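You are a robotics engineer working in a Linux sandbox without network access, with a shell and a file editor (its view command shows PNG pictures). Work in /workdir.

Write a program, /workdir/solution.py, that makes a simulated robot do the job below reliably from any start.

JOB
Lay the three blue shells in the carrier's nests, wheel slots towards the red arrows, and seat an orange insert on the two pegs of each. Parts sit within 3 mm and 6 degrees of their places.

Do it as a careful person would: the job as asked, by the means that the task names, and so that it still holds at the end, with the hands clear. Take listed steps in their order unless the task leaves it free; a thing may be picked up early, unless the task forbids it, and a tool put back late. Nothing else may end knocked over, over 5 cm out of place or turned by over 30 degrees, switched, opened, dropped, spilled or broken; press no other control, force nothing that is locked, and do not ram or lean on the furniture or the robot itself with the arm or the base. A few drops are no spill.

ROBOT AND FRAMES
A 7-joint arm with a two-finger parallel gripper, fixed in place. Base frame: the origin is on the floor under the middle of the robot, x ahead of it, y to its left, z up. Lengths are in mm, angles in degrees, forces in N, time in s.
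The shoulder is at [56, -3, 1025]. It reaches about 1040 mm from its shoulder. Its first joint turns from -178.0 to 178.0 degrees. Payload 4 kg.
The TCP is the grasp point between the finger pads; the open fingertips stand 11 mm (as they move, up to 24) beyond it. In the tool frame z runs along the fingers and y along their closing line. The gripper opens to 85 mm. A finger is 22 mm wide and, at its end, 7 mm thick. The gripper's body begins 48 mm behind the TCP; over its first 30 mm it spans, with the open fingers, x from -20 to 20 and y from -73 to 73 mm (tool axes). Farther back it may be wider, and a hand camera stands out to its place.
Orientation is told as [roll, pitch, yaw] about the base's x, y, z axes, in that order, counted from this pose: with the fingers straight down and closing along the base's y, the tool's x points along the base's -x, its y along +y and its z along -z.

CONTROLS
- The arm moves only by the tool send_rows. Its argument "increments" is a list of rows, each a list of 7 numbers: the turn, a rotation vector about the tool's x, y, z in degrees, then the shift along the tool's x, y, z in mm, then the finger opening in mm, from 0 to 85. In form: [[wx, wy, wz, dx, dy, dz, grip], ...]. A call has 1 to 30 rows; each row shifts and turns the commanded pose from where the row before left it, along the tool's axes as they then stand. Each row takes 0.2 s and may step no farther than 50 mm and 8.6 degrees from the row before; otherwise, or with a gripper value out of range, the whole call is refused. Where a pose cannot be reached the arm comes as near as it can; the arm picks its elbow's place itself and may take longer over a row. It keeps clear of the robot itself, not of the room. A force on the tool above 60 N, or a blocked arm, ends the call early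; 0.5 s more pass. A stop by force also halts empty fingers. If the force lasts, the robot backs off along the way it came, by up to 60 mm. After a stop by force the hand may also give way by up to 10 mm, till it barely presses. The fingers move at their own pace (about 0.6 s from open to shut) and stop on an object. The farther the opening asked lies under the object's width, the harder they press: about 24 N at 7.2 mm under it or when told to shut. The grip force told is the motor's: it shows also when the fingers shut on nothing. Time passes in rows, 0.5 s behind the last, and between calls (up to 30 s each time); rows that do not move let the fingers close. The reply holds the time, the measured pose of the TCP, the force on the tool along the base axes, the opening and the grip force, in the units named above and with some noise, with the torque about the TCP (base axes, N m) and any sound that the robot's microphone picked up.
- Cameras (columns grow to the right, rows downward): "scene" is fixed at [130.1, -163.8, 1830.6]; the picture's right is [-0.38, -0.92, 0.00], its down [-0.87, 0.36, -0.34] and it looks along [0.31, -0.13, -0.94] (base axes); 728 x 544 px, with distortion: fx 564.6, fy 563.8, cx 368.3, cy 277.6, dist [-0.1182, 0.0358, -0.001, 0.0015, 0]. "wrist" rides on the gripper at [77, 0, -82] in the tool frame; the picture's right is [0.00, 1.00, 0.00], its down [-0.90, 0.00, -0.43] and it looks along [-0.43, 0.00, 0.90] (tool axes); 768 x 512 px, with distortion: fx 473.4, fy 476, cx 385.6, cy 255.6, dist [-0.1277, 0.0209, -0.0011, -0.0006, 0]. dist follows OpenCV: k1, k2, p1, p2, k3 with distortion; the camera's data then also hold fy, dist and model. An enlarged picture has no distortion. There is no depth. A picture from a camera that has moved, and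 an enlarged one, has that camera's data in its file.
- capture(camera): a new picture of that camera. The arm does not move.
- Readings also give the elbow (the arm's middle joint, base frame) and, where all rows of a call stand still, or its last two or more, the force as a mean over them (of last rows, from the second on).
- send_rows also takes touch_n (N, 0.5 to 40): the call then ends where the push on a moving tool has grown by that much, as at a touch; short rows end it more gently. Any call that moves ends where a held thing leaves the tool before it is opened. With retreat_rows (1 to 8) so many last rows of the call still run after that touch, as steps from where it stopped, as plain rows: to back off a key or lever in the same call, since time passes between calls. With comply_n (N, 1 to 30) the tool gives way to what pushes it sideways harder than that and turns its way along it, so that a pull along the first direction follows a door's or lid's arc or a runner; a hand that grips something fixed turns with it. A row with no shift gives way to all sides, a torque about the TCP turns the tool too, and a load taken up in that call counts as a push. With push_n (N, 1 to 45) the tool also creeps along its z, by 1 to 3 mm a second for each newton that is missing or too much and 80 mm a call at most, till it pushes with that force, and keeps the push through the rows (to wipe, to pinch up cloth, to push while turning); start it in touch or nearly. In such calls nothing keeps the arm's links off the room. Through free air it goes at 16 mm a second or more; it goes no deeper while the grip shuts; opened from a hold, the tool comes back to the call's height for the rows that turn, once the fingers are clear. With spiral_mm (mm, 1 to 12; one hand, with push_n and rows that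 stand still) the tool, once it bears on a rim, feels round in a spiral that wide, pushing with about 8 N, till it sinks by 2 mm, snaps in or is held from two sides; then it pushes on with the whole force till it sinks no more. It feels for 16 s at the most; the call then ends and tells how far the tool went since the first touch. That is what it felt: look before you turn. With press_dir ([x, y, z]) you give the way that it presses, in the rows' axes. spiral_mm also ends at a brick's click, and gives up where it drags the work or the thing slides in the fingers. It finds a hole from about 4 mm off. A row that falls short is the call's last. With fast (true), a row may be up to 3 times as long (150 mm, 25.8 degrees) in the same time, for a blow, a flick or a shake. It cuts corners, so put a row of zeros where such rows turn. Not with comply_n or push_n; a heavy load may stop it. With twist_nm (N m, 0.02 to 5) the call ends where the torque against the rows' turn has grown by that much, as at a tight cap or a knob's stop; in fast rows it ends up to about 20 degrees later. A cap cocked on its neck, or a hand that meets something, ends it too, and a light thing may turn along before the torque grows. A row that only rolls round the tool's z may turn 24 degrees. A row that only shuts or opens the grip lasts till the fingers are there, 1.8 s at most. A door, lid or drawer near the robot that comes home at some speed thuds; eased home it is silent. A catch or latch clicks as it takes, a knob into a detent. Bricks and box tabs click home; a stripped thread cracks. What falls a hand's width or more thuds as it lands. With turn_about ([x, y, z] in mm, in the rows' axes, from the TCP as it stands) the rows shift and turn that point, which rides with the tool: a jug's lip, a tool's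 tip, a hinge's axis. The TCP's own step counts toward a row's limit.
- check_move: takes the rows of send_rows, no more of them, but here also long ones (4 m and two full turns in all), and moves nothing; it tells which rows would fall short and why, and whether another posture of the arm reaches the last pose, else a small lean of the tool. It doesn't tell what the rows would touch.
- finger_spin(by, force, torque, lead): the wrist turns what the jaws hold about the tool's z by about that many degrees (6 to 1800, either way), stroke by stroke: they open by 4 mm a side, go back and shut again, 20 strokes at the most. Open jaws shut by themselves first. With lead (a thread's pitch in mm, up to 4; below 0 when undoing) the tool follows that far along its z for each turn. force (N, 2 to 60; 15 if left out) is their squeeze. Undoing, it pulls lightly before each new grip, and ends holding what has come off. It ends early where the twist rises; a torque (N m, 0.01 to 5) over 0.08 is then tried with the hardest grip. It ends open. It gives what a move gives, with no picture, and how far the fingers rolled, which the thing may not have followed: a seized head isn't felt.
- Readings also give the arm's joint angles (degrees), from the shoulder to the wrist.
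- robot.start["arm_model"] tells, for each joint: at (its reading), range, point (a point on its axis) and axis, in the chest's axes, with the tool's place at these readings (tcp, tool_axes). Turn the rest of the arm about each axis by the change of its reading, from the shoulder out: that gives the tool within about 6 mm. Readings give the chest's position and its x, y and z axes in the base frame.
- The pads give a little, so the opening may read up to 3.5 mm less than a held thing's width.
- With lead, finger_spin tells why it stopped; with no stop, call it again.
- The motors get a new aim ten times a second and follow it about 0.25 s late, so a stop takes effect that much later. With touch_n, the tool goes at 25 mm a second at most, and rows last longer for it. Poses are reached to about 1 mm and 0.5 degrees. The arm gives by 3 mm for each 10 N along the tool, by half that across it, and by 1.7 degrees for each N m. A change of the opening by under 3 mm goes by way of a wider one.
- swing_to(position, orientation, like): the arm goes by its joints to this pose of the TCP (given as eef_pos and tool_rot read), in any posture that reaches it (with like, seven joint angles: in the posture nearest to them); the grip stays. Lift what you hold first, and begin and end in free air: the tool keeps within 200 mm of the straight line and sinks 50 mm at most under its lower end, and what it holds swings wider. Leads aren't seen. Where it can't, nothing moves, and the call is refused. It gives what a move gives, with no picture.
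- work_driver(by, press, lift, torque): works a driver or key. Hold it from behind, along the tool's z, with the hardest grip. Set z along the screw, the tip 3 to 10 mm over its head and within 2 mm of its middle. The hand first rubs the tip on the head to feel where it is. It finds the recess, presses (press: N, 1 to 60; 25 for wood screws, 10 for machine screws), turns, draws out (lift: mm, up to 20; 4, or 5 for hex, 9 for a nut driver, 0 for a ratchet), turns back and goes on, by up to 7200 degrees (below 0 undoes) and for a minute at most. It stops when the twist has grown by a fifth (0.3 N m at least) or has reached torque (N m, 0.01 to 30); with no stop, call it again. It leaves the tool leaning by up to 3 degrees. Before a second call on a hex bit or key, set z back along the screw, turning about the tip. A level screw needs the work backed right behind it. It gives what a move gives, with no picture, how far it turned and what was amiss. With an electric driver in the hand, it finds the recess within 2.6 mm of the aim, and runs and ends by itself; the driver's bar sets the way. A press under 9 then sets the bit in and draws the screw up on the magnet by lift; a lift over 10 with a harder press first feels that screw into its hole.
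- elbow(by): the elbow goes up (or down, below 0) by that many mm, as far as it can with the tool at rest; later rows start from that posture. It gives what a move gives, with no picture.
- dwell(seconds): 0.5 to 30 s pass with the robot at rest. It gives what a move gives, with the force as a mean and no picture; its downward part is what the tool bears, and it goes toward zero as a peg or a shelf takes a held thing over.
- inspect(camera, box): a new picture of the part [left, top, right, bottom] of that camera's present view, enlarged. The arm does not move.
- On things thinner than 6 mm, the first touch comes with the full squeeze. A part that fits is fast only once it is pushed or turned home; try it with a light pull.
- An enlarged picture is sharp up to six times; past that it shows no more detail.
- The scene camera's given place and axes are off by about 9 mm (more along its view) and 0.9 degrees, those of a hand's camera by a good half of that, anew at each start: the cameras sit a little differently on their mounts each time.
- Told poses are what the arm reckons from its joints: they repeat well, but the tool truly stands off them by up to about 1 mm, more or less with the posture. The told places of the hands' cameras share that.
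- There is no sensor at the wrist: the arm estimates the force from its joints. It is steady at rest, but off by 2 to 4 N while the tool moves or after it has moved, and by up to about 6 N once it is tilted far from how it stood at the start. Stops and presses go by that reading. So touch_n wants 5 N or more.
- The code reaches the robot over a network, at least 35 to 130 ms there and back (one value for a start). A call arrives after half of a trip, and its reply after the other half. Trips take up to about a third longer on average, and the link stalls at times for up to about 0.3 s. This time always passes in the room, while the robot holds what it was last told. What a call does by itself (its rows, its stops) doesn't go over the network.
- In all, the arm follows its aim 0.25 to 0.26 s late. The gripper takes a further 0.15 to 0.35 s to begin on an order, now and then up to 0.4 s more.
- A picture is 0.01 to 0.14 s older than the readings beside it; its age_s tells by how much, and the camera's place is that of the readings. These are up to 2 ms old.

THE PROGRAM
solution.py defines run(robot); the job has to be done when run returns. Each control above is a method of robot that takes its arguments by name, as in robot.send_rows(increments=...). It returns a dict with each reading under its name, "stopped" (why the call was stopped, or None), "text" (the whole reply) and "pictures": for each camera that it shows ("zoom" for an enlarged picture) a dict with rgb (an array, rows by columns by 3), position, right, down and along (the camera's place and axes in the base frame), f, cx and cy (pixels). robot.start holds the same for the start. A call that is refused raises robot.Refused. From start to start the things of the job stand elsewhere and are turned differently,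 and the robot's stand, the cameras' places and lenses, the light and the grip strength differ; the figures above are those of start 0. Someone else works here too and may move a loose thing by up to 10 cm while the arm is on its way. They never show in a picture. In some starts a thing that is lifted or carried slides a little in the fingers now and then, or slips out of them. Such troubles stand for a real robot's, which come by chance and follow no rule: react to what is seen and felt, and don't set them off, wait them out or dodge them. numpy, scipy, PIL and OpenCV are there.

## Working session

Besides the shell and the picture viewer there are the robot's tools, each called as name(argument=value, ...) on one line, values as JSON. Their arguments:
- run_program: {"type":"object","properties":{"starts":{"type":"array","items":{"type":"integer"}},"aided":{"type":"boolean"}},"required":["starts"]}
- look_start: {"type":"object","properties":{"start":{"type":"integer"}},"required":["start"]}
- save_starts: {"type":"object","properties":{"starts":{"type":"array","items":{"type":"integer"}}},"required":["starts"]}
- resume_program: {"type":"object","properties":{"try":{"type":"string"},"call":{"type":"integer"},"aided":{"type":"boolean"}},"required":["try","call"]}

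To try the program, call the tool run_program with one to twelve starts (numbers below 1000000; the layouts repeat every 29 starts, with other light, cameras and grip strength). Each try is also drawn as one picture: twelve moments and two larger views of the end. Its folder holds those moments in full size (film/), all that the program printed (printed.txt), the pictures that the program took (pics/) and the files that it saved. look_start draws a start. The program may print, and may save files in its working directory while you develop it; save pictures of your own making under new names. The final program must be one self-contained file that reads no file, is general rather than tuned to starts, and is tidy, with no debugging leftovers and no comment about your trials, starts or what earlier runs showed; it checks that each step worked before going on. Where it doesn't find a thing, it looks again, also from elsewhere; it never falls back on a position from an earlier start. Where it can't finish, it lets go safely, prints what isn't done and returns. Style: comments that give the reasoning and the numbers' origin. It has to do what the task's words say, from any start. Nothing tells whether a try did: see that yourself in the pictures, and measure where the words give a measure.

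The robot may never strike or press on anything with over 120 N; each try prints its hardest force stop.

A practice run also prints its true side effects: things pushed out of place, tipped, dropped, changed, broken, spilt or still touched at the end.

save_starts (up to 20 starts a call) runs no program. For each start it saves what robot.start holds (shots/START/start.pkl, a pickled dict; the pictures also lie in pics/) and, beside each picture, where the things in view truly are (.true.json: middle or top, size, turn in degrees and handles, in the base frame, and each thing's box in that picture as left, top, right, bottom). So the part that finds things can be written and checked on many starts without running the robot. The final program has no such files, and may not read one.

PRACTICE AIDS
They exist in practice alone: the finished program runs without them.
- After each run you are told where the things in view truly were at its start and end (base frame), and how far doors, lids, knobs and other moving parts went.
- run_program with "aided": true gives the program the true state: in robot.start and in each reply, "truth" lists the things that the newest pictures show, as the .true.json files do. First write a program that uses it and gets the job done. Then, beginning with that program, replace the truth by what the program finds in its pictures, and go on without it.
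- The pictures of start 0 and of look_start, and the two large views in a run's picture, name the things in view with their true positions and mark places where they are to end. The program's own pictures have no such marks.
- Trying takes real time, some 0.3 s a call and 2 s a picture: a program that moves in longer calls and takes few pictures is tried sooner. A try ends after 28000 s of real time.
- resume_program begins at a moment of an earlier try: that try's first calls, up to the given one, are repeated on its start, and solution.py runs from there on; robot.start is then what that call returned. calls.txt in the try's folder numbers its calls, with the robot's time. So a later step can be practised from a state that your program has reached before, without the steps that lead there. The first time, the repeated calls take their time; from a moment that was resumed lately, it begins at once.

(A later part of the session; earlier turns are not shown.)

```bash
cd /workdir; ls; ls runs/011_start0 | head -30; head -120 runs/011_start0/log.txt
```

```text
__pycache__
build.sh
dev
pics
runs
shots
solution.py
src
start0
calls.txt
film
film.png
log.txt
pics
printed.txt
solution.py
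v001.pkl
v002.pkl
v003.pkl
v004.pkl
v005.pkl
v006.pkl
v007.pkl
v008.pkl
v009.pkl
v010.pkl
v011.pkl
v012.pkl
v013.pkl
v014.pkl
v015.pkl
v016.pkl
v017.pkl
v018.pkl
v019.pkl
v020.pkl
v021.pkl
v022.pkl
v023.pkl
>> find_carrier 
      move (301.3 -347.6 1149.8 y0.1 t0.0,0.0)  -> None (301.5 -347.5 1150.0 y0.1 t-0.1,-0.0) op 85.1 F [-2.0, -0.7, -1.1] t 1.6 [-54, 15, 2, 70, -1, 95, -124]
      move (311.4 -361.1 1109.8 y124.8 t-18.1,-12.6)  -> None (310.8 -361.2 1109.7 y124.9 t-18.0,-12.3) op 85.1 F [-0.8, 0.0, 2.0] t 10.1 [-60, 2, -5, 97, 1, 59, 0]
    spot_carrier v1 -> None
      move (473.0 -151.6 1109.8 y159.8 t-7.6,-20.7)  -> None (473.3 -152.1 1110.5 y159.6 t-7.8,-20.9) op 85.1 F [-2.7, -0.9, 1.3] t 12.3 [-40, 2, -20, 97, 1, 59, -1]
    spot_carrier v2 -> (499.1 -75.9 778.9 y-0.5 t0.0,0.0)
      move (495.3 -64.2 1109.8 y179.5 t-2.1,-14.2)  -> None (494.9 -64.1 1109.3 y179.8 t-2.0,-14.2) op 85.1 F [-0.6, -0.4, -0.1] t 14.1 [-31, 8, -26, 88, 5, 70, 4]
      move (468.8 -115.7 948.9 y89.5 t0.0,0.0)  -> None (468.8 -115.4 949.2 y89.5 t-0.1,0.1) op 85.1 F [-1.0, 0.3, 0.8] t 17.9 [-22, 22, -9, 99, 4, 60, -78]
      move (479.1 -75.8 978.9 y179.5 t0.0,0.0)  -> None (478.7 -75.6 979.1 y179.8 t0.2,-0.2) op 85.1 F [-2.0, 0.3, 1.6] t 21.4 [-32, 22, -30, 95, 12, 66, -1]
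      move (469.4 -35.7 948.9 y-90.5 t0.0,0.0)  -> None (469.7 -36.1 949.3 y-90.5 t0.0,0.0) op 85.1 F [-0.7, -1.7, 1.4] t 24.8 [-42, 29, -53, 100, 26, 64, 69]
    cal [-4.75, -3.31, 6.4, 0.47, 0.15, -0.53, 5.78, 0.22, -7.39, 0.52] [1.0, 1.0, 1.0, 1.0, 0.61]
    locate [v3] [CARD] (599.9 -75.7 759.5 y0.1 t0.0,0.0) -> [(599.6 -50.0 759.5 y0.1 t0.0,0.0) 0.64]
>> shell_round 
      move (-9.4 13.0 338.3 y-180.0 t-2.1,-14.8) 40  -> None (-9.5 13.1 338.5 y179.9 t-2.3,-14.9) op 85.1 F [1.4, -0.2, 0.2] t 28.9 [-39, 9, -36, 89, 7, 69, 2]
    spot_shells v7 (94.8 25.6 -12.0 y0.0 t0.0,0.0) 759.53 -> [(-29.7 -353.0 -12.0 y9.9 t0.0,0.0) (-53.5 -224.0 -12.0 y169.9 t0.0,0.0)]
      move (-112.7 -212.4 338.3 y-180.0 t-24.3,-28.0) 40  -> None (-112.5 -212.8 338.1 y179.8 t-24.2,-27.6) op 85.1 F [-0.3, -1.5, 0.4] t 31.4 [-61, -6, -17, 112, -5, 38, 46]
    spot_shells v8 (94.8 25.6 -12.0 y0.0 t0.0,0.0) 759.53 -> [(-47.4 -548.3 -12.0 y99.9 t0.0,0.0) (-53.1 -224.3 -12.0 y169.9 t0.0,0.0) (-29.2 -353.3 -12.0 y9.9 t0.0,0.0)]
    locate [v9] [SHELL] (-53.1 -224.3 -12.0 y169.9 t0.0,0.0) -> [(-53.1 -222.6 -12.0 y172.9 t-0.0,-0.0) 0.26]
    locate [v9] [SHELL] (-53.1 -222.6 -12.0 y172.9 t-0.0,-0.0) -> [(-55.0 -217.9 2.9 y170.5 t9.1,10.4) 0.39]
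    locate [v9] [OPENINGS] (-55.0 -217.9 2.9 y170.5 t9.1,10.4) -> [(-55.0 -217.9 2.9 y170.5 t9.1,10.4) 0.19]
    locate [v9] [SHELL] (-53.1 -224.3 -12.0 y-10.1 t0.0,0.0) -> [(-53.1 -222.3 -10.6 y-6.9 t-0.3,-0.2) 0.89]
    locate [v9] [SHELL] (-53.1 -222.3 -10.6 y-6.9 t-0.3,-0.2) -> [(-53.3 -221.9 -8.4 y-6.9 t0.1,-0.1) 0.98]
    locate [v9] [OPENINGS] (-53.3 -221.9 -8.4 y-6.9 t0.1,-0.1) -> [(-53.4 -221.9 -8.4 y-6.9 t0.1,-0.1) 0.42]
>> lay_shell  (-53.3 -221.9 -8.4 y-6.9 t0.1,-0.1) 100.00
      grip 85.00  -> 85.10 (-112.3 -212.6 337.9 y179.7 t-24.1,-27.6) op 85.1 F [-0.3, -1.7, 0.2] t 32.7 [-60, -6, -17, 112, -5, 38, 46]
      move (-47.5 -222.7 76.0 y173.1 t0.1,-0.1) 40  -> None (-47.2 -222.8 75.8 y173.3 t-0.0,-0.3) op 85.1 F [-0.3, 0.5, 0.9] t 34.8 [-47, 39, -16, 92, 12, 50, 20]
      move (-47.5 -222.7 47.6 y173.1 t0.1,-0.1) 15  -> None (-47.8 -222.9 48.2 y173.3 t0.1,-0.0) op 85.1 F [0.3, 0.2, 0.6] t 36.0 [-46, 41, -14, 93, 13, 47, 20]
    locate [v10] [SHELL] (-53.3 -221.9 -8.4 y-6.9 t0.1,-0.1) -> [(-52.6 -221.6 -11.4 y-6.9 t-0.0,0.1) 0.97]
      move (-46.6 -222.3 33.6 y173.1 t-0.0,0.1) 10 {'within': 1} -> None (-46.3 -222.0 33.7 y172.8 t0.1,-0.0) op 85.1 F [0.0, -0.7, 1.6] t 37.2 [-46, 43, -14, 94, 13, 45, 19]
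      feel (-46.6 -222.3 19.6 y173.1 t-0.0,0.1) 3  -> 0.65 (-46.6 -222.9 19.4 y173.3 t0.1,-0.0) op 85.1 F [0.0, -0.6, 0.9] t 39.0 [-46, 44, -14, 94, 14, 43, 19]
>> take  75.60 82.60
      grip 0  -> 79.60 (-46.4 -222.9 20.0 y173.3 t-0.1,0.1) op 79.6 F [0.1, -0.6, 1.3] t 40.7 [-45, 44, -13, 94, 14, 43, 19]
      move (-46.4 -222.9 76.0 y173.3 t-0.1,0.1) 15  -> None (-46.2 -222.5 76.4 y173.3 t-0.1,0.1) op 79.6 F [0.1, -0.7, -1.0] t 42.2 [-46, 39, -15, 92, 12, 51, 20]
      move (6.0 100.0 76.0 y180.0 t0.0,0.0) 25  -> None (6.4 99.5 74.7 y-180.0 t-0.1,-0.2) op 79.6 F [-0.8, -0.8, -0.4] t 45.8 [-8, 34, -16, 102, 13, 46, -14]
    locate [v11] [SHELL] (0.5 99.5 43.6 y0.0 t-0.1,-0.2) -> [(-0.2 99.2 43.3 y-0.4 t-0.7,0.1) 0.90]
>> set_down  (6.5 100.0 31.3 y-179.6 t0.6,-0.3) 85.00
      move (6.5 100.0 43.3 y-179.6 t0.6,-0.3) 10 {'within': 1} -> None (6.8 100.3 44.0 y-180.0 t0.5,0.0) op 79.6 F [-0.8, 0.5, 1.2] t 47.4 [-8, 38, -15, 103, 13, 41, -14]
      feel (6.5 100.0 27.3 y-179.6 t0.6,-0.3) 2  -> 4.56 (6.6 99.5 31.9 y-179.5 t0.9,-0.2) op 79.6 F [0.1, 0.4, 1.2] t 50.0 [-8, 39, -15, 104, 14, 39, -14]
      grip 85.00  -> 85.10 (6.6 99.5 31.9 y-179.5 t0.9,-0.2) op 85.1 F [0.2, 0.3, 0.5] t 50.9 [-8, 39, -15, 104, 14, 39, -14]
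>> shell_round 
      move (6.6 99.5 76.0 y-179.5 t0.9,-0.2) 15  -> None (6.9 99.8 75.9 y-179.5 t0.9,-0.3) op 85.1 F [-1.4, 0.8, 0.1] t 52.2 [-9, 34, -17, 102, 12, 46, -12]
      move (-9.4 13.0 338.3 y-180.0 t-2.1,-14.8) 40  -> None (-9.0 12.9 338.8 y-180.0 t-2.2,-14.8) op 85.1 F [0.1, -0.5, 1.1] t 54.4 [-23, 7, -17, 89, 3, 69, 6]
    spot_shells v12 (94.8 25.6 -12.0 y0.0 t0.0,0.0) 759.53 -> [(-29.8 -353.3 -12.0 y9.9 t0.0,0.0) (0.7 102.7 -12.0 y-0.1 t0.0,0.0)]
    locate [v13] [SHELL] (0.7 102.7 -12.0 y-0.1 t0.0,0.0) -> [(0.8 100.9 -11.9 y1.0 t0.1,-0.0) 0.30]
    locate [v13] [SHELL] (0.8 100.9 -11.9 y1.0 t0.1,-0.0) -> [(-0.1 98.5 2.3 y0.1 t-0.5,0.3) 0.97]
    locate [v13] [OPENINGS] (-0.1 98.5 2.3 y0.1 t-0.5,0.3) -> [(-0.1 98.5 2.3 y0.1 t-0.5,0.3) 0.41]
    locate [v13] [SHELL] (0.7 102.7 -12.0 y179.9 t0.0,0.0) -> [(0.5 101.0 -12.0 y179.5 t0.0,0.0) 0.19]
    locate [v13] [SHELL] (0.5 101.0 -12.0 y179.5 t0.0,0.0) -> [(-2.4 101.3 -4.8 y-177.8 t3.6,17.3) 0.46]
    locate [v13] [OPENINGS] (-2.4 101.3 -4.8 y-177.8 t3.6,17.3) -> [(-2.4 101.3 -4.8 y-177.8 t3.6,17.3) 0.22]
>> lay_shell  (-0.1 98.5 2.3 y0.1 t-0.5,0.3) 100.00
      grip 85.00  -> 85.10 (-8.8 13.3 338.5 y-180.0 t-2.2,-14.7) op 85.1 F [0.0, -0.8, 1.1] t 55.6 [-23, 7, -17, 89, 3, 69, 6]
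      move (6.1 99.0 76.0 y-179.9 t-0.5,0.3) 40  -> None (5.8 99.5 75.0 y179.9 t-0.4,0.2) op 85.1 F [0.2, -0.5, -0.1] t 57.8 [-8, 34, -16, 101, 13, 46, -15]
      move (6.1 99.0 58.2 y-179.9 t-0.5,0.3) 15  -> None (6.5 98.4 59.0 y179.9 t-0.4,0.2) op 85.1 F [1.0, -0.6, 0.6] t 58.9 [-7, 36, -15, 102, 14, 44, -15]
    locate [v14] [SHELL] (-0.1 98.5 2.3 y0.1 t-0.5,0.3) -> [(0.3 99.8 0.6 y0.0 t-0.0,0.2) 0.94]
      move (6.5 99.8 45.6 y-180.0 t-0.0,0.2) 10 {'within': 1} -> None (6.5 99.7 45.9 y-179.6 t-0.2,0.5) op 85.1 F [-0.5, 0.5, 1.2] t 60.2 [-7, 38, -15, 102, 14, 42, -15]
      feel (6.4 99.8 31.6 y-180.0 t-0.0,0.2) 3  -> 0.95 (5.8 99.8 30.9 y179.9 t-0.2,0.4) op 85.1 F [-0.1, 0.6, 0.2] t 61.9 [-7, 39, -14, 103, 14, 40, -16]
>> take  75.60 82.60
      grip 0  -> 79.60 (6.4 99.7 31.5 y179.9 t-0.3,0.0) op 79.6 F [-0.4, 0.6, -0.8] t 63.7 [-6, 39, -14, 104, 14, 40, -16]
      move (6.4 99.7 76.0 y179.9 t-0.3,0.0) 15  -> None (5.9 100.0 76.0 y179.8 t-0.3,0.0) op 79.6 F [-0.7, -0.2, -0.4] t 65.0 [-8, 34, -16, 101, 12, 46, -14]
      move (6.0 100.0 76.0 y180.0 t0.0,0.0) 25  -> None (5.7 99.9 75.7 y179.8 t0.2,-0.2) op 79.6 F [-1.0, -0.6, -0.8] t 66.0 [-8, 34, -16, 102, 12, 46, -14]
    locate [v15] [SHELL] (-0.2 100.1 44.6 y-0.2 t0.2,-0.2) -> [(-0.6 100.1 44.5 y-0.2 t0.4,0.0) 0.89]
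>> set_down  (6.3 100.1 31.2 y180.0 t-0.2,-0.2) 85.00
      move (6.3 100.1 43.2 y180.0 t-0.2,-0.2) 10 {'within': 1} -> None (6.8 99.7 43.5 y-179.7 t-0.3,0.1) op 79.6 F [0.6, 0.9, 0.5] t 67.7 [-7, 37, -14, 103, 14, 41, -15]
      feel (6.3 100.1 27.2 y180.0 t-0.2,-0.2) 2  -> 4.70 (6.4 99.7 31.9 y179.8 t0.2,-0.1) op 79.6 F [-0.6, -0.6, 0.4] t 70.2 [-7, 39, -14, 104, 14, 39, -15]
      grip 85.00  -> 85.10 (6.4 99.7 31.9 y179.8 t0.2,-0.1) op 85.1 F [-0.7, -0.3, -0.3] t 71.3 [-7, 39, -14, 104, 14, 39, -15]
>> shell_round 
      move (6.4 99.7 76.0 y179.8 t0.2,-0.1) 15  -> None (6.3 99.7 75.7 y179.8 t0.2,-0.1) op 85.1 F [0.6, -0.3, 0.5] t 72.7 [-8, 34, -16, 102, 12, 46, -14]
      move (-9.4 13.0 338.3 y-180.0 t-2.1,-14.8) 40  -> None (-10.0 13.6 339.1 y-179.9 t-2.1,-14.9) op 85.1 F [0.0, -0.5, -1.2] t 74.8 [-22, 7, -16, 89, 2, 69, 6]
    spot_shells v16 (94.8 25.6 -12.0 y0.0 t0.0,0.0) 759.53 -> [(-30.3 -352.0 -12.0 y9.9 t0.0,0.0) (0.2 104.0 -12.0 y-0.1 t0.0,0.0)]
    locate [v17] [SHELL] (0.2 104.0 -12.0 y-0.1 t0.0,0.0) -> [(0.7 101.1 -11.9 y0.5 t0.1,0.0) 0.24]
    locate [v17] [SHELL] (0.7 101.1 -11.9 y0.5 t0.1,0.0) -> [(-0.3 98.5 2.8 y-0.2 t-0.6,0.2) 0.97]
    locate [v17] [OPENINGS] (-0.3 98.5 2.8 y-0.2 t-0.6,0.2) -> [(-0.3 98.5 2.8 y-0.2 t-0.6,0.2) 0.42]
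    locate [v17] [SHELL] (0.2 104.0 -12.0 y179.9 t0.0,0.0) -> [(0.3 101.0 -12.0 y179.5 t-0.0,0.0) 0.20]
    locate [v17] [SHELL] (0.3 101.0 -12.0 y179.5 t-0.0,0.0) -> [(-2.5 100.9 -3.8 y-177.7 t2.9,17.9) 0.47]
    locate [v17] [OPENINGS] (-2.5 100.9 -3.8 y-177.7 t2.9,17.9) -> [(-2.5 100.8 -3.8 y-177.7 t2.9,17.9) 0.25]
>> lay_shell  (-0.3 98.5 2.8 y-0.2 t-0.6,0.2) 100.00
      grip 85.00  -> 85.10 (-9.8 13.8 338.6 y-179.9 t-2.1,-14.8) op 85.1 F [-0.1, -0.5, -1.1] t 76.1 [-22, 7, -16, 89, 2, 69, 6]
      move (5.9 99.0 76.0 y179.8 t-0.6,0.2) 40  -> None (6.4 98.8 75.3 y179.9 t-0.7,0.0) op 85.1 F [0.1, -0.4, 1.2] t 78.3 [-7, 34, -15, 101, 13, 46, -14]
      move (5.9 99.0 58.8 y179.8 t-0.6,0.2) 15  -> None (5.8 98.1 59.5 y179.8 t-0.5,0.4) op 85.1 F [-0.6, 0.9, 1.7] t 79.4 [-7, 36, -15, 102, 13, 44, -15]
    locate [v18] [SHELL] (-0.3 98.5 2.8 y-0.2 t-0.6,0.2) -> [(0.0 99.7 0.6 y-0.2 t-0.1,0.2) 0.95]
      move (6.2 99.7 45.6 y179.8 t-0.1,0.2) 10 {'within': 1} -> None (6.5 99.9 45.7 y179.8 t0.0,0.2) op 85.1 F [-0.1, 1.1, 1.6] t 80.7 [-7, 37, -14, 103, 13, 42, -15]
      feel (6.1 99.7 31.6 y179.8 t-0.1,0.2) 3  -> 0.12 (6.2 99.7 31.6 y179.9 t0.0,0.2) op 85.1 F [0.1, -0.3, 0.3] t 82.4 [-6, 39, -14, 103, 14, 40, -15]
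>> take  75.60 82.60
      grip 0  -> 79.60 (6.1 99.7 31.8 y179.5 t0.0,0.2) op 79.6 F [0.5, -0.4, 0.2] t 84.3 [-6, 39, -14, 103, 14, 40, -15]
      move (6.1 99.7 76.0 y179.5 t0.0,0.2) 15  -> None (5.6 99.7 76.0 y179.5 t0.0,0.2) op 79.6 F [0.0, -0.5, -0.3] t 85.7 [-7, 34, -15, 101, 12, 46, -14]
      move (6.0 100.0 76.0 y180.0 t0.0,0.0) 25  -> None (5.3 99.8 75.9 y-180.0 t-0.2,-0.3) op 79.6 F [-0.1, -0.2, 0.0] t 86.6 [-7, 34, -15, 102, 12, 46, -14]
    locate [v19] [SHELL] (-0.5 99.7 44.8 y0.0 t-0.2,-0.3) -> [(-0.3 99.3 44.7 y0.3 t-0.8,-0.3) 0.89]
>> set_down  (5.8 100.0 31.2 y179.7 t0.6,-0.0) 85.00
      move (5.8 100.0 43.2 y179.7 t0.6,-0.0) 10 {'within': 1} -> None (6.4 99.7 43.1 y-180.0 t0.5,0.0) op 79.6 F [-0.8, -0.4, 0.0] t 88.3 [-7, 37, -14, 103, 13, 41, -14]
      feel (5.8 100.0 27.2 y179.7 t0.6,-0.0) 2  -> 4.54 (6.0 100.4 31.7 y179.5 t0.5,-0.0) op 79.6 F [0.2, -0.2, 1.4] t 90.6 [-7, 39, -14, 104, 13, 39, -15]
      grip 85.00  -> 85.10 (6.0 100.4 31.7 y179.5 t0.5,-0.0) op 85.1 F [0.7, -0.5, 0.8] t 91.7 [-7, 39, -14, 104, 13, 39, -15]
>> shell_round 
      move (6.0 100.4 76.0 y179.5 t0.5,-0.0) 15  -> None (5.9 100.1 75.3 y179.5 t0.5,-0.0) op 85.1 F [-0.4, -0.5, 0.0] t 93.1 [-8, 34, -15, 102, 11, 46, -13]
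      move (-9.4 13.0 338.3 y-180.0 t-2.1,-14.8) 40  -> None (-10.1 13.1 339.6 y180.0 t-2.2,-14.7) op 85.1 F [-0.1, -0.1, -0.2] t 95.2 [-22, 7, -15, 89, 2, 69, 6]
    spot_shells v20 (94.8 25.6 -12.0 y0.0 t0.0,0.0) 759.53 -> [(-28.6 -352.5 -12.0 y9.9 t0.0,0.0) (-1.2 103.5 -12.0 y-0.1 t0.0,0.0)]
    locate [v21] [SHELL] (-1.2 103.5 -12.0 y-0.1 t0.0,0.0) -> [(0.8 102.1 -11.9 y-0.2 t0.1,0.0) 0.22]
    locate [v21] [SHELL] (0.8 102.1 -11.9 y-0.2 t0.1,0.0) -> [(-0.2 99.1 2.8 y-0.1 t-0.5,0.2) 0.97]
    locate [v21] [OPENINGS] (-0.2 99.1 2.8 y-0.1 t-0.5,0.2) -> [(-0.2 99.2 2.8 y-0.1 t-0.5,0.2) 0.42]
    locate [v21] [SHELL] (-1.2 103.5 -12.0 y179.9 t0.0,0.0) -> [(0.4 101.7 -12.0 y179.4 t0.0,0.0) 0.19]
    locate [v21] [SHELL] (0.4 101.7 -12.0 y179.4 t0.0,0.0) -> [(-2.4 101.7 -4.1 y-177.8 t3.2,17.4) 0.45]
    locate [v21] [OPENINGS] (-2.4 101.7 -4.1 y-177.8 t3.2,17.4) -> [(-2.4 101.8 -4.1 y-177.8 t3.2,17.4) 0.18]
>> lay_shell  (-0.2 99.1 2.8 y-0.1 t-0.5,0.2) 100.00
      grip 85.00  -> 85.10 (-10.0 13.4 338.9 y180.0 t-2.2,-14.7) op 85.1 F [0.1, 0.3, 0.5] t 96.4 [-22, 7, -15, 89, 2, 69, 6]
      move (5.9 99.6 76.0 y179.9 t-0.5,0.2) 40  -> None (7.2 99.7 76.1 y179.7 t-0.7,0.3) op 85.1 F [-0.9, 0.5, 0.3] t 98.6 [-7, 34, -15, 101, 12, 47, -14]
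      move (5.9 99.6 58.7 y179.9 t-0.5,0.2) 15  -> None (5.7 99.0 58.9 y-179.8 t-0.2,-0.0) op 85.1 F [0.2, -0.9, 0.5] t 99.7 [-7, 36, -15, 102, 13, 43, -14]
    locate [v22] [SHELL] (-0.2 99.1 2.8 y-0.1 t-0.5,0.2) -> [(0.2 100.5 0.4 y-0.1 t-0.0,0.2) 0.96]
      move (6.3 100.5 45.4 y179.9 t-0.0,0.2) 10 {'within': 1} -> None (6.8 100.9 45.1 y179.7 t-0.2,-0.1) op 85.1 F [0.2, -0.8, 0.1] t 101.0 [-6, 37, -14, 103, 13, 41, -15]
      feel (6.3 100.5 31.4 y179.9 t-0.0,0.2) 3  -> 0.71 (5.9 99.9 31.7 y179.7 t0.0,0.4) op 85.1 F [-0.6, 0.9, -0.4] t 102.7 [-6, 39, -14, 103, 13, 40, -15]
>> take  75.60 82.60
      grip 0  -> 79.60 (6.1 99.9 32.2 y179.7 t0.1,0.4) op 79.6 F [-1.3, 0.4, 2.0] t 104.4 [-6, 39, -14, 103, 13, 40, -15]
      move (6.1 99.9 76.0 y179.7 t0.1,0.4) 15  -> None (6.1 100.2 75.6 y179.7 t0.0,0.4) op 79.6 F [0.0, 1.0, -0.3] t 105.9 [-7, 34, -15, 101, 12, 46, -14]
      move (6.0 100.0 76.0 y180.0 t0.0,0.0) 25  -> None (5.7 99.9 76.0 y-179.8 t-0.2,-0.1) op 79.6 F [-0.6, 0.5, -0.6] t 106.8 [-7, 34, -15, 102, 12, 46, -14]
    locate [v23] [SHELL] (-0.2 99.8 45.0 y0.2 t-0.2,-0.1) -> [(0.2 99.6 43.8 y0.4 t-0.5,-0.3) 0.89]
>> set_down  (5.7 100.0 32.1 y179.9 t0.3,0.2) 85.00
      move (5.7 100.0 44.1 y179.9 t0.3,0.2) 10 {'within': 1} -> None (6.3 99.7 44.7 y179.7 t0.4,0.2) op 79.6 F [-0.1, -1.0, 0.5] t 108.6 [-7, 37, -14, 103, 12, 42, -14]
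      feel (5.7 100.0 28.1 y179.9 t0.3,0.2) 2  -> 4.48 (5.7 100.2 32.6 y179.6 t0.5,0.3) op 79.6 F [-0.7, 0.3, 1.2] t 111.0 [-6, 38, -14, 103, 12, 40, -14]
      grip 85.00  -> 85.10 (5.7 100.2 32.6 y179.6 t0.5,0.3) op 85.1 F [-0.2, 0.7, 0.5] t 112.2 [-6, 38, -14, 103, 12, 40, -14]
>> shell_round 
      move (5.7 100.2 76.0 y179.6 t0.5,0.3) 15  -> None (5.6 100.3 75.7 y179.6 t0.5,0.3) op 85.1 F [0.2, 0.1, 0.3] t 113.5 [-8, 34, -15, 101, 11, 46, -13]
      move (-9.4 13.0 338.3 y-180.0 t-2.1,-14.8) 40  -> None (-10.0 13.8 338.9 y-179.9 t-2.4,-14.9) op 85.1 F [0.1, 0.6, 0.0] t 115.7 [-21, 7, -15, 90, 3, 69, 6]
```

```bash
cd /workdir; wc -l src/* dev/debug.py; cat src/1_geometry.py src/2_vision.py
```

```text
  107 src/1_geometry.py
  209 src/2_vision.py
  107 src/3_models.py
  100 src/4_arm.py
  142 src/5_find.py
  384 src/6_job.py
   63 dev/debug.py
 1112 total
"""Lay three shells in the carrier's nests and seat an insert on the pegs of each.

Everything is found with the hand camera, by fitting the outlines of the parts to its pictures.
Each round of work looks at how things stand, does the next step and checks it, so a part that
was moved, slid in the fingers or fell is simply found again.

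Lengths are in mm, angles in degrees, forces in N. A pose is a 4 x 4 matrix, in the base frame
unless it is said otherwise.
"""
from copy import copy
from itertools import permutations

import cv2
import numpy as np
from numpy.linalg import inv, norm
from scipy.optimize import least_squares
from scipy.spatial.transform import Rotation


class Trouble(Exception):
    """A step did not go as planned, and has to be begun again from a new look."""


# ------------------------------------------------------------------------------------ poses

DOWN = np.diag([-1.0, 1.0, -1.0])       # the tool's axes at roll = pitch = yaw = 0
UP = np.array([0.0, 0.0, 1.0])


def pose(axes, place):
    T = np.eye(4)
    T[:3, :3], T[:3, 3] = axes, place
    return T


def spin(rotation_vector):
    return Rotation.from_rotvec(rotation_vector, degrees=True).as_matrix()


def nudge(x):
    """The pose made of a shift x[:3] and a rotation vector x[3:6]."""
    return pose(spin(x[3:6]), x[:3])


def flat(x, y, z, yaw=0.0):
    return pose(spin(yaw * UP), [x, y, z])


def hand(place, yaw, lean=(0, 0, 0)):
    """A tool pose: fingers down, turned by yaw, then tipped by the rotation vector lean."""
    return pose(spin(lean) @ spin(yaw * UP) @ DOWN, place)


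def apply(T, points):
    return np.asarray(points, float) @ T[:3, :3].T + T[:3, 3]


def at_height(T, z):
    return pose(T[:3, :3], [T[0, 3], T[1, 3], z])


def raised(T, by):
    return at_height(T, T[2, 3] + by)


def wrap(angle):
    return (angle + 180) % 360 - 180


def bearing(v):
    return np.degrees(np.arctan2(v[1], v[0]))


def tip_to(direction):
    """The rotation vector that takes the vertical to this direction by the shortest way."""
    axis = np.cross(UP, direction)
    return axis / max(norm(axis), 1e-9) * np.degrees(np.arctan2(norm(axis), direction[2]))


def yaw_and_lean(axes):
    lean = tip_to(axes[:, 2])
    return bearing((spin(lean).T @ axes)[:, 0]), lean


def tilt(T):
    return norm(tip_to(T[:3, 2]))


def yaw_of(T):
    return yaw_and_lean(T[:3, :3])[0]


def levelled(T):
    return flat(*T[:3, 3], yaw_of(T))


def gap(A, B):
    """How far two poses are apart: (distance, angle)."""
    D = inv(A) @ B
    return norm(D[:3, 3]), np.degrees(Rotation.from_matrix(D[:3, :3]).magnitude())


def near(A, B, distance, angle):
    apart = gap(A, B)
    return apart[0] <= distance and apart[1] <= angle


# ------------------------------------------------------------------------------------ pictures

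def excess(rgb, a, b):
    """How much channel a exceeds channel b, as a ratio, so that shadows hardly change it.
    The 30 grey levels below the line keep the grain of dark places from counting as colour."""
    return (rgb[..., a] - rgb[..., b]) / (rgb[..., a] + rgb[..., b] + 30)


def dark(rgb):
    return -rgb.mean(-1) / 255


def shell_tone(rgb):
    """A difference, not a ratio: with a ratio the blurred edge of a light shell spreads outward."""
    return (rgb[..., 2] - rgb[..., 1]) / 255


def blue(rgb):
    return excess(rgb, 2, 1)


def orange(rgb):
    return excess(rgb, 0, 1)


def warm(rgb):
    return excess(rgb, 0, 2)


# Each limit lies about half way between the thing's own colour and its nearest neighbour's.
def is_shell(rgb):
    """Shells read blue 0.05 to 0.11 and warm under -0.14, white under blue light 0.03 and -0.06."""
    return (blue(rgb) > 0.02) & (blue(rgb) < 0.2) & (warm(rgb) < -0.1)


def is_insert(rgb):
    """Inserts read orange 0.2 to 0.35, the wooden board under them below 0.1."""
    return (orange(rgb) > 0.15) & (blue(rgb) < -0.1)


def is_arrow(rgb):
    """Arrows read orange about 0.45 and, unlike inserts, hold as much blue as green."""
    return (orange(rgb) > 0.25) & (blue(rgb) > -0.15)


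def is_mat(rgb):
    """Only the bench's mat has more green than both red and blue."""
    return (orange(rgb) < -0.06) & (blue(rgb) < -0.015)


class View:
    """A picture of the hand camera, with the poses of the tool and of the camera."""

    def __init__(self, picture, tool, mount):
        self.rgb = picture["rgb"].astype(np.float32)
        self.tool, self.camera = tool, tool @ mount
        self.focal = np.array([picture["f"], picture.get("fy", picture["f"])])
        self.centre = np.array([picture["cx"], picture["cy"]])
        self.dist = np.array(picture.get("dist", np.zeros(5)), float)
        self.layers = {}

    def project(self, points):
        """Pixels of points given in the camera's frame."""
        x, y = (points[:, :2] / np.maximum(points[:, 2:], 1.0)).T
        k1, k2, p1, p2, k3 = self.dist
        r = np.minimum(x * x + y * y, 2.0)      # the lens model only holds within the picture
        scale = 1 + r * (k1 + r * (k2 + r * k3))
        return np.c_[x * scale + 2 * p1 * x * y + p2 * (r + 2 * x * x),
                     y * scale + p1 * (r + 2 * y * y) + 2 * p2 * x * y] * self.focal + self.centre

    def pixels(self, points):
        return self.project(apply(inv(self.camera), points))

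    def rays(self, pixels):
        """Lines of sight through these pixels, as directions in the base frame."""
        ideal = cv2.undistortPoints(((np.array(pixels, float) - self.centre) / self.focal)[:, None],
                                    np.eye(3), self.dist)[:, 0]
        return np.c_[ideal, np.ones(len(ideal))] @ self.camera[:3, :3].T

    def on_level(self, pixels, z):
        rays, eye = self.rays(pixels), self.camera[:3, 3]
        return eye + rays * (z - eye[2]) / np.minimum(rays[:, 2:], -1e-3)

    def sample(self, image, points):
        """The values of an image at a grid (rows x columns x 3) of points; zero outside it."""
        pixels = self.pixels(points.reshape(-1, 3)).reshape(*points.shape[:2], 2)
        return cv2.remap(image.astype(np.float32), pixels.astype(np.float32), None, cv2.INTER_LINEAR)

    def layer(self, tone):
        if tone not in self.layers:
            self.layers[tone] = cv2.GaussianBlur(tone(self.rgb), (0, 0), 0.8)
        return self.layers[tone]

    def mask(self, test):
        return test(cv2.GaussianBlur(self.rgb, (0, 0), 0.8)).astype(np.uint8)


def depth_in(hull, points):
    """How far points lie inside a convex polygon; below zero outside it."""
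    edges = np.roll(hull, -1, 0) - hull
    inward = np.c_[-edges[:, 1], edges[:, 0]] / (norm(edges, axis=1)[:, None] + 1e-12)
    return (points @ inward.T - np.sum(hull * inward, 1)).min(1)


class Shape:
    """A thing as convex solids, less holes. A hole is one or more rings that one looks through.
    The tone is higher on the thing than around it; step is the spacing of outline points."""

    def __init__(self, tone, step, solids, holes=()):
        self.tone, self.step = tone, step
        self.parts = [(-1, solid) for solid in solids]
        self.parts += [(k, ring) for k, hole in enumerate(holes) for ring in hole]
        self.corners = np.vstack([corners for _, corners in self.parts])

    def outline(self, T):
        """Points of the silhouette at pose T in the camera's frame, and the edges they lie on."""
        hulls, points, edges, owner = [], [], [], []
        for k, (hole, corners) in enumerate(self.parts):
            seen = apply(T, corners)
            seen = seen[:, :2] / seen[:, 2:]
            order = cv2.convexHull(seen.astype(np.float32), returnPoints=False).ravel()
            hulls.append(seen[order])
            loop = corners[order if hole < 0 else order[::-1]]
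            sides = np.roll(loop, -1, 0) - loop
            counts = np.maximum(1, np.round(norm(sides, axis=1) / self.step)).astype(int)
            side = np.repeat(np.arange(len(loop)), counts)
            along = np.concatenate([(np.arange(n) + 0.5) / n for n in counts])
            points.append(loop[side] + sides[side] * along[:, None])
            edges.append(sides[side])
            owner.append(np.full(len(side), k))
        points, edges, owner = np.vstack(points), np.vstack(edges), np.concatenate(owner)
        seen = apply(T, points)
        group = np.array([hole for hole, _ in self.parts])[owner]
        keep = np.ones(len(points), bool)
        for k, (hole, _) in enumerate(self.parts):
            others = (group == hole) & (owner != k)
            depth = depth_in(hulls[k], seen[others, :2] / seen[others, 2:]) * seen[others, 2]
            keep[others] &= depth < -0.2 if hole < 0 else depth > 0.05
        return points[keep], edges[keep]


def match(view, shape, T, reach):
    """Look across the outline, up to reach mm each way, for the steepest fall of the shape's tone.
    Gives the outline's points, the pixels found, the normals in the picture and weights."""
    points, edges = shape.outline(T)
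    pixels = view.project(apply(T, points))
    inside = np.all((pixels > 3) & (pixels < np.array(view.rgb.shape[1::-1]) - 4), axis=1)
    if inside.sum() < 10:
        return None
    points, edges, pixels = points[inside], edges[inside], pixels[inside]
    along = view.project(apply(T, points + 0.01 * edges)) - pixels
    along /= norm(along, axis=1)[:, None] + 1e-12
    normals = np.c_[along[:, 1], -along[:, 0]]
    span = int(np.clip(np.ceil(reach * view.focal[0] / np.median(apply(T, points)[:, 2])), 3, 60))
    steps = np.arange(-span - 1, span + 2)
    lines = pixels[:, None] + steps[None, :, None] * normals[:, None]
    profile = sum(cv2.remap(view.layer(shape.tone), (lines + k * along[:, None]).astype(np.float32),
                            None, cv2.INTER_LINEAR, borderMode=cv2.BORDER_REPLICATE)
                  for k in (-1, 0, 1))
    fall = profile[:, :-2] - profile[:, 2:]
    best = np.argmax(fall * np.exp(-0.5 * (steps[1:-1] / span) ** 2), 1)    # near edges first
    peak = np.clip(best, 1, 2 * span - 1)
    a, b, c = (fall[np.arange(len(peak)), peak + k] for k in (-1, 0, 1))
    offset = peak - span + np.clip(0.5 * (a - c) / np.minimum(a - 2 * b + c, -1e-6), -1, 1)
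    weights = np.clip(b / (abs(np.percentile(b, 70)) + 1e-6), 0, 1) ** 2 * (best == peak)
    return points, pixels + offset[:, None] * normals, normals, weights


def solve(sightings, doubt, reaches):
    """Gauss-Newton fit of unknowns x, each zero within its doubt, with one round for each reach.
    A sighting is (view, shape, place), where place(x) is the shape's pose in the camera's frame.
    Gives x and, for each sighting, the share of the outline that lies on an edge in the picture."""
    doubt = np.array(doubt, float)
    x, free = np.zeros(len(doubt)), np.flatnonzero(doubt)
    for reach in reaches:
        normal, gradient, hits = np.diag(doubt[free] ** -2), x[free] / doubt[free] ** 2, []
        for view, shape, place in sightings:
            found = match(view, shape, place(x), reach)
            if found is None:
                hits.append(0.0)
                continue
            points, pixels, normals, weights = found
            misses = np.array([np.sum((view.project(apply(place(x + d), points)) - pixels) * normals, 1)
                               for d in [0, *1e-3 * np.eye(len(x))[free]]])
            miss, slopes = misses[0], (misses[1:] - misses[0]) / 1e-3
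            per_mm = view.focal[0] / np.median(apply(place(x), points)[:, 2])
            hits.append(np.mean((abs(miss) < max(1.0, 0.3 * per_mm)) & (weights > 0.1)))
            # Edges far off belong to something else, a finger or a glint, and count for little.
            weights = weights / (1 + (miss / max(0.5, reach * per_mm / 3)) ** 2) ** 2
            normal += (slopes * weights) @ slopes.T
            gradient = gradient + slopes @ (weights * miss)
        x[free] -= np.linalg.solve(normal, gradient)
    return x, hits


def narrowing(first, last):
    """Reaches that shrink by a quarter each round, and three more rounds to settle."""
    return [*np.geomspace(first, last, int(np.log(first / last) / np.log(4 / 3)) + 1), last, last, last]


def locate(views, shapes, guess, doubt, reach):
    """The pose near the guess that fits these views best, and the share of the outline found.
    The doubt is that of shifts along and turns about the thing's own axes."""
    sightings = [(view, shape, lambda x, T=inv(view.camera) @ guess: T @ nudge(x))
                 for view in views for shape in shapes]
    x, hits = solve(sightings, doubt, narrowing(reach, shapes[0].step / 2))
    return guess @ nudge(x), float(np.mean(hits))
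```

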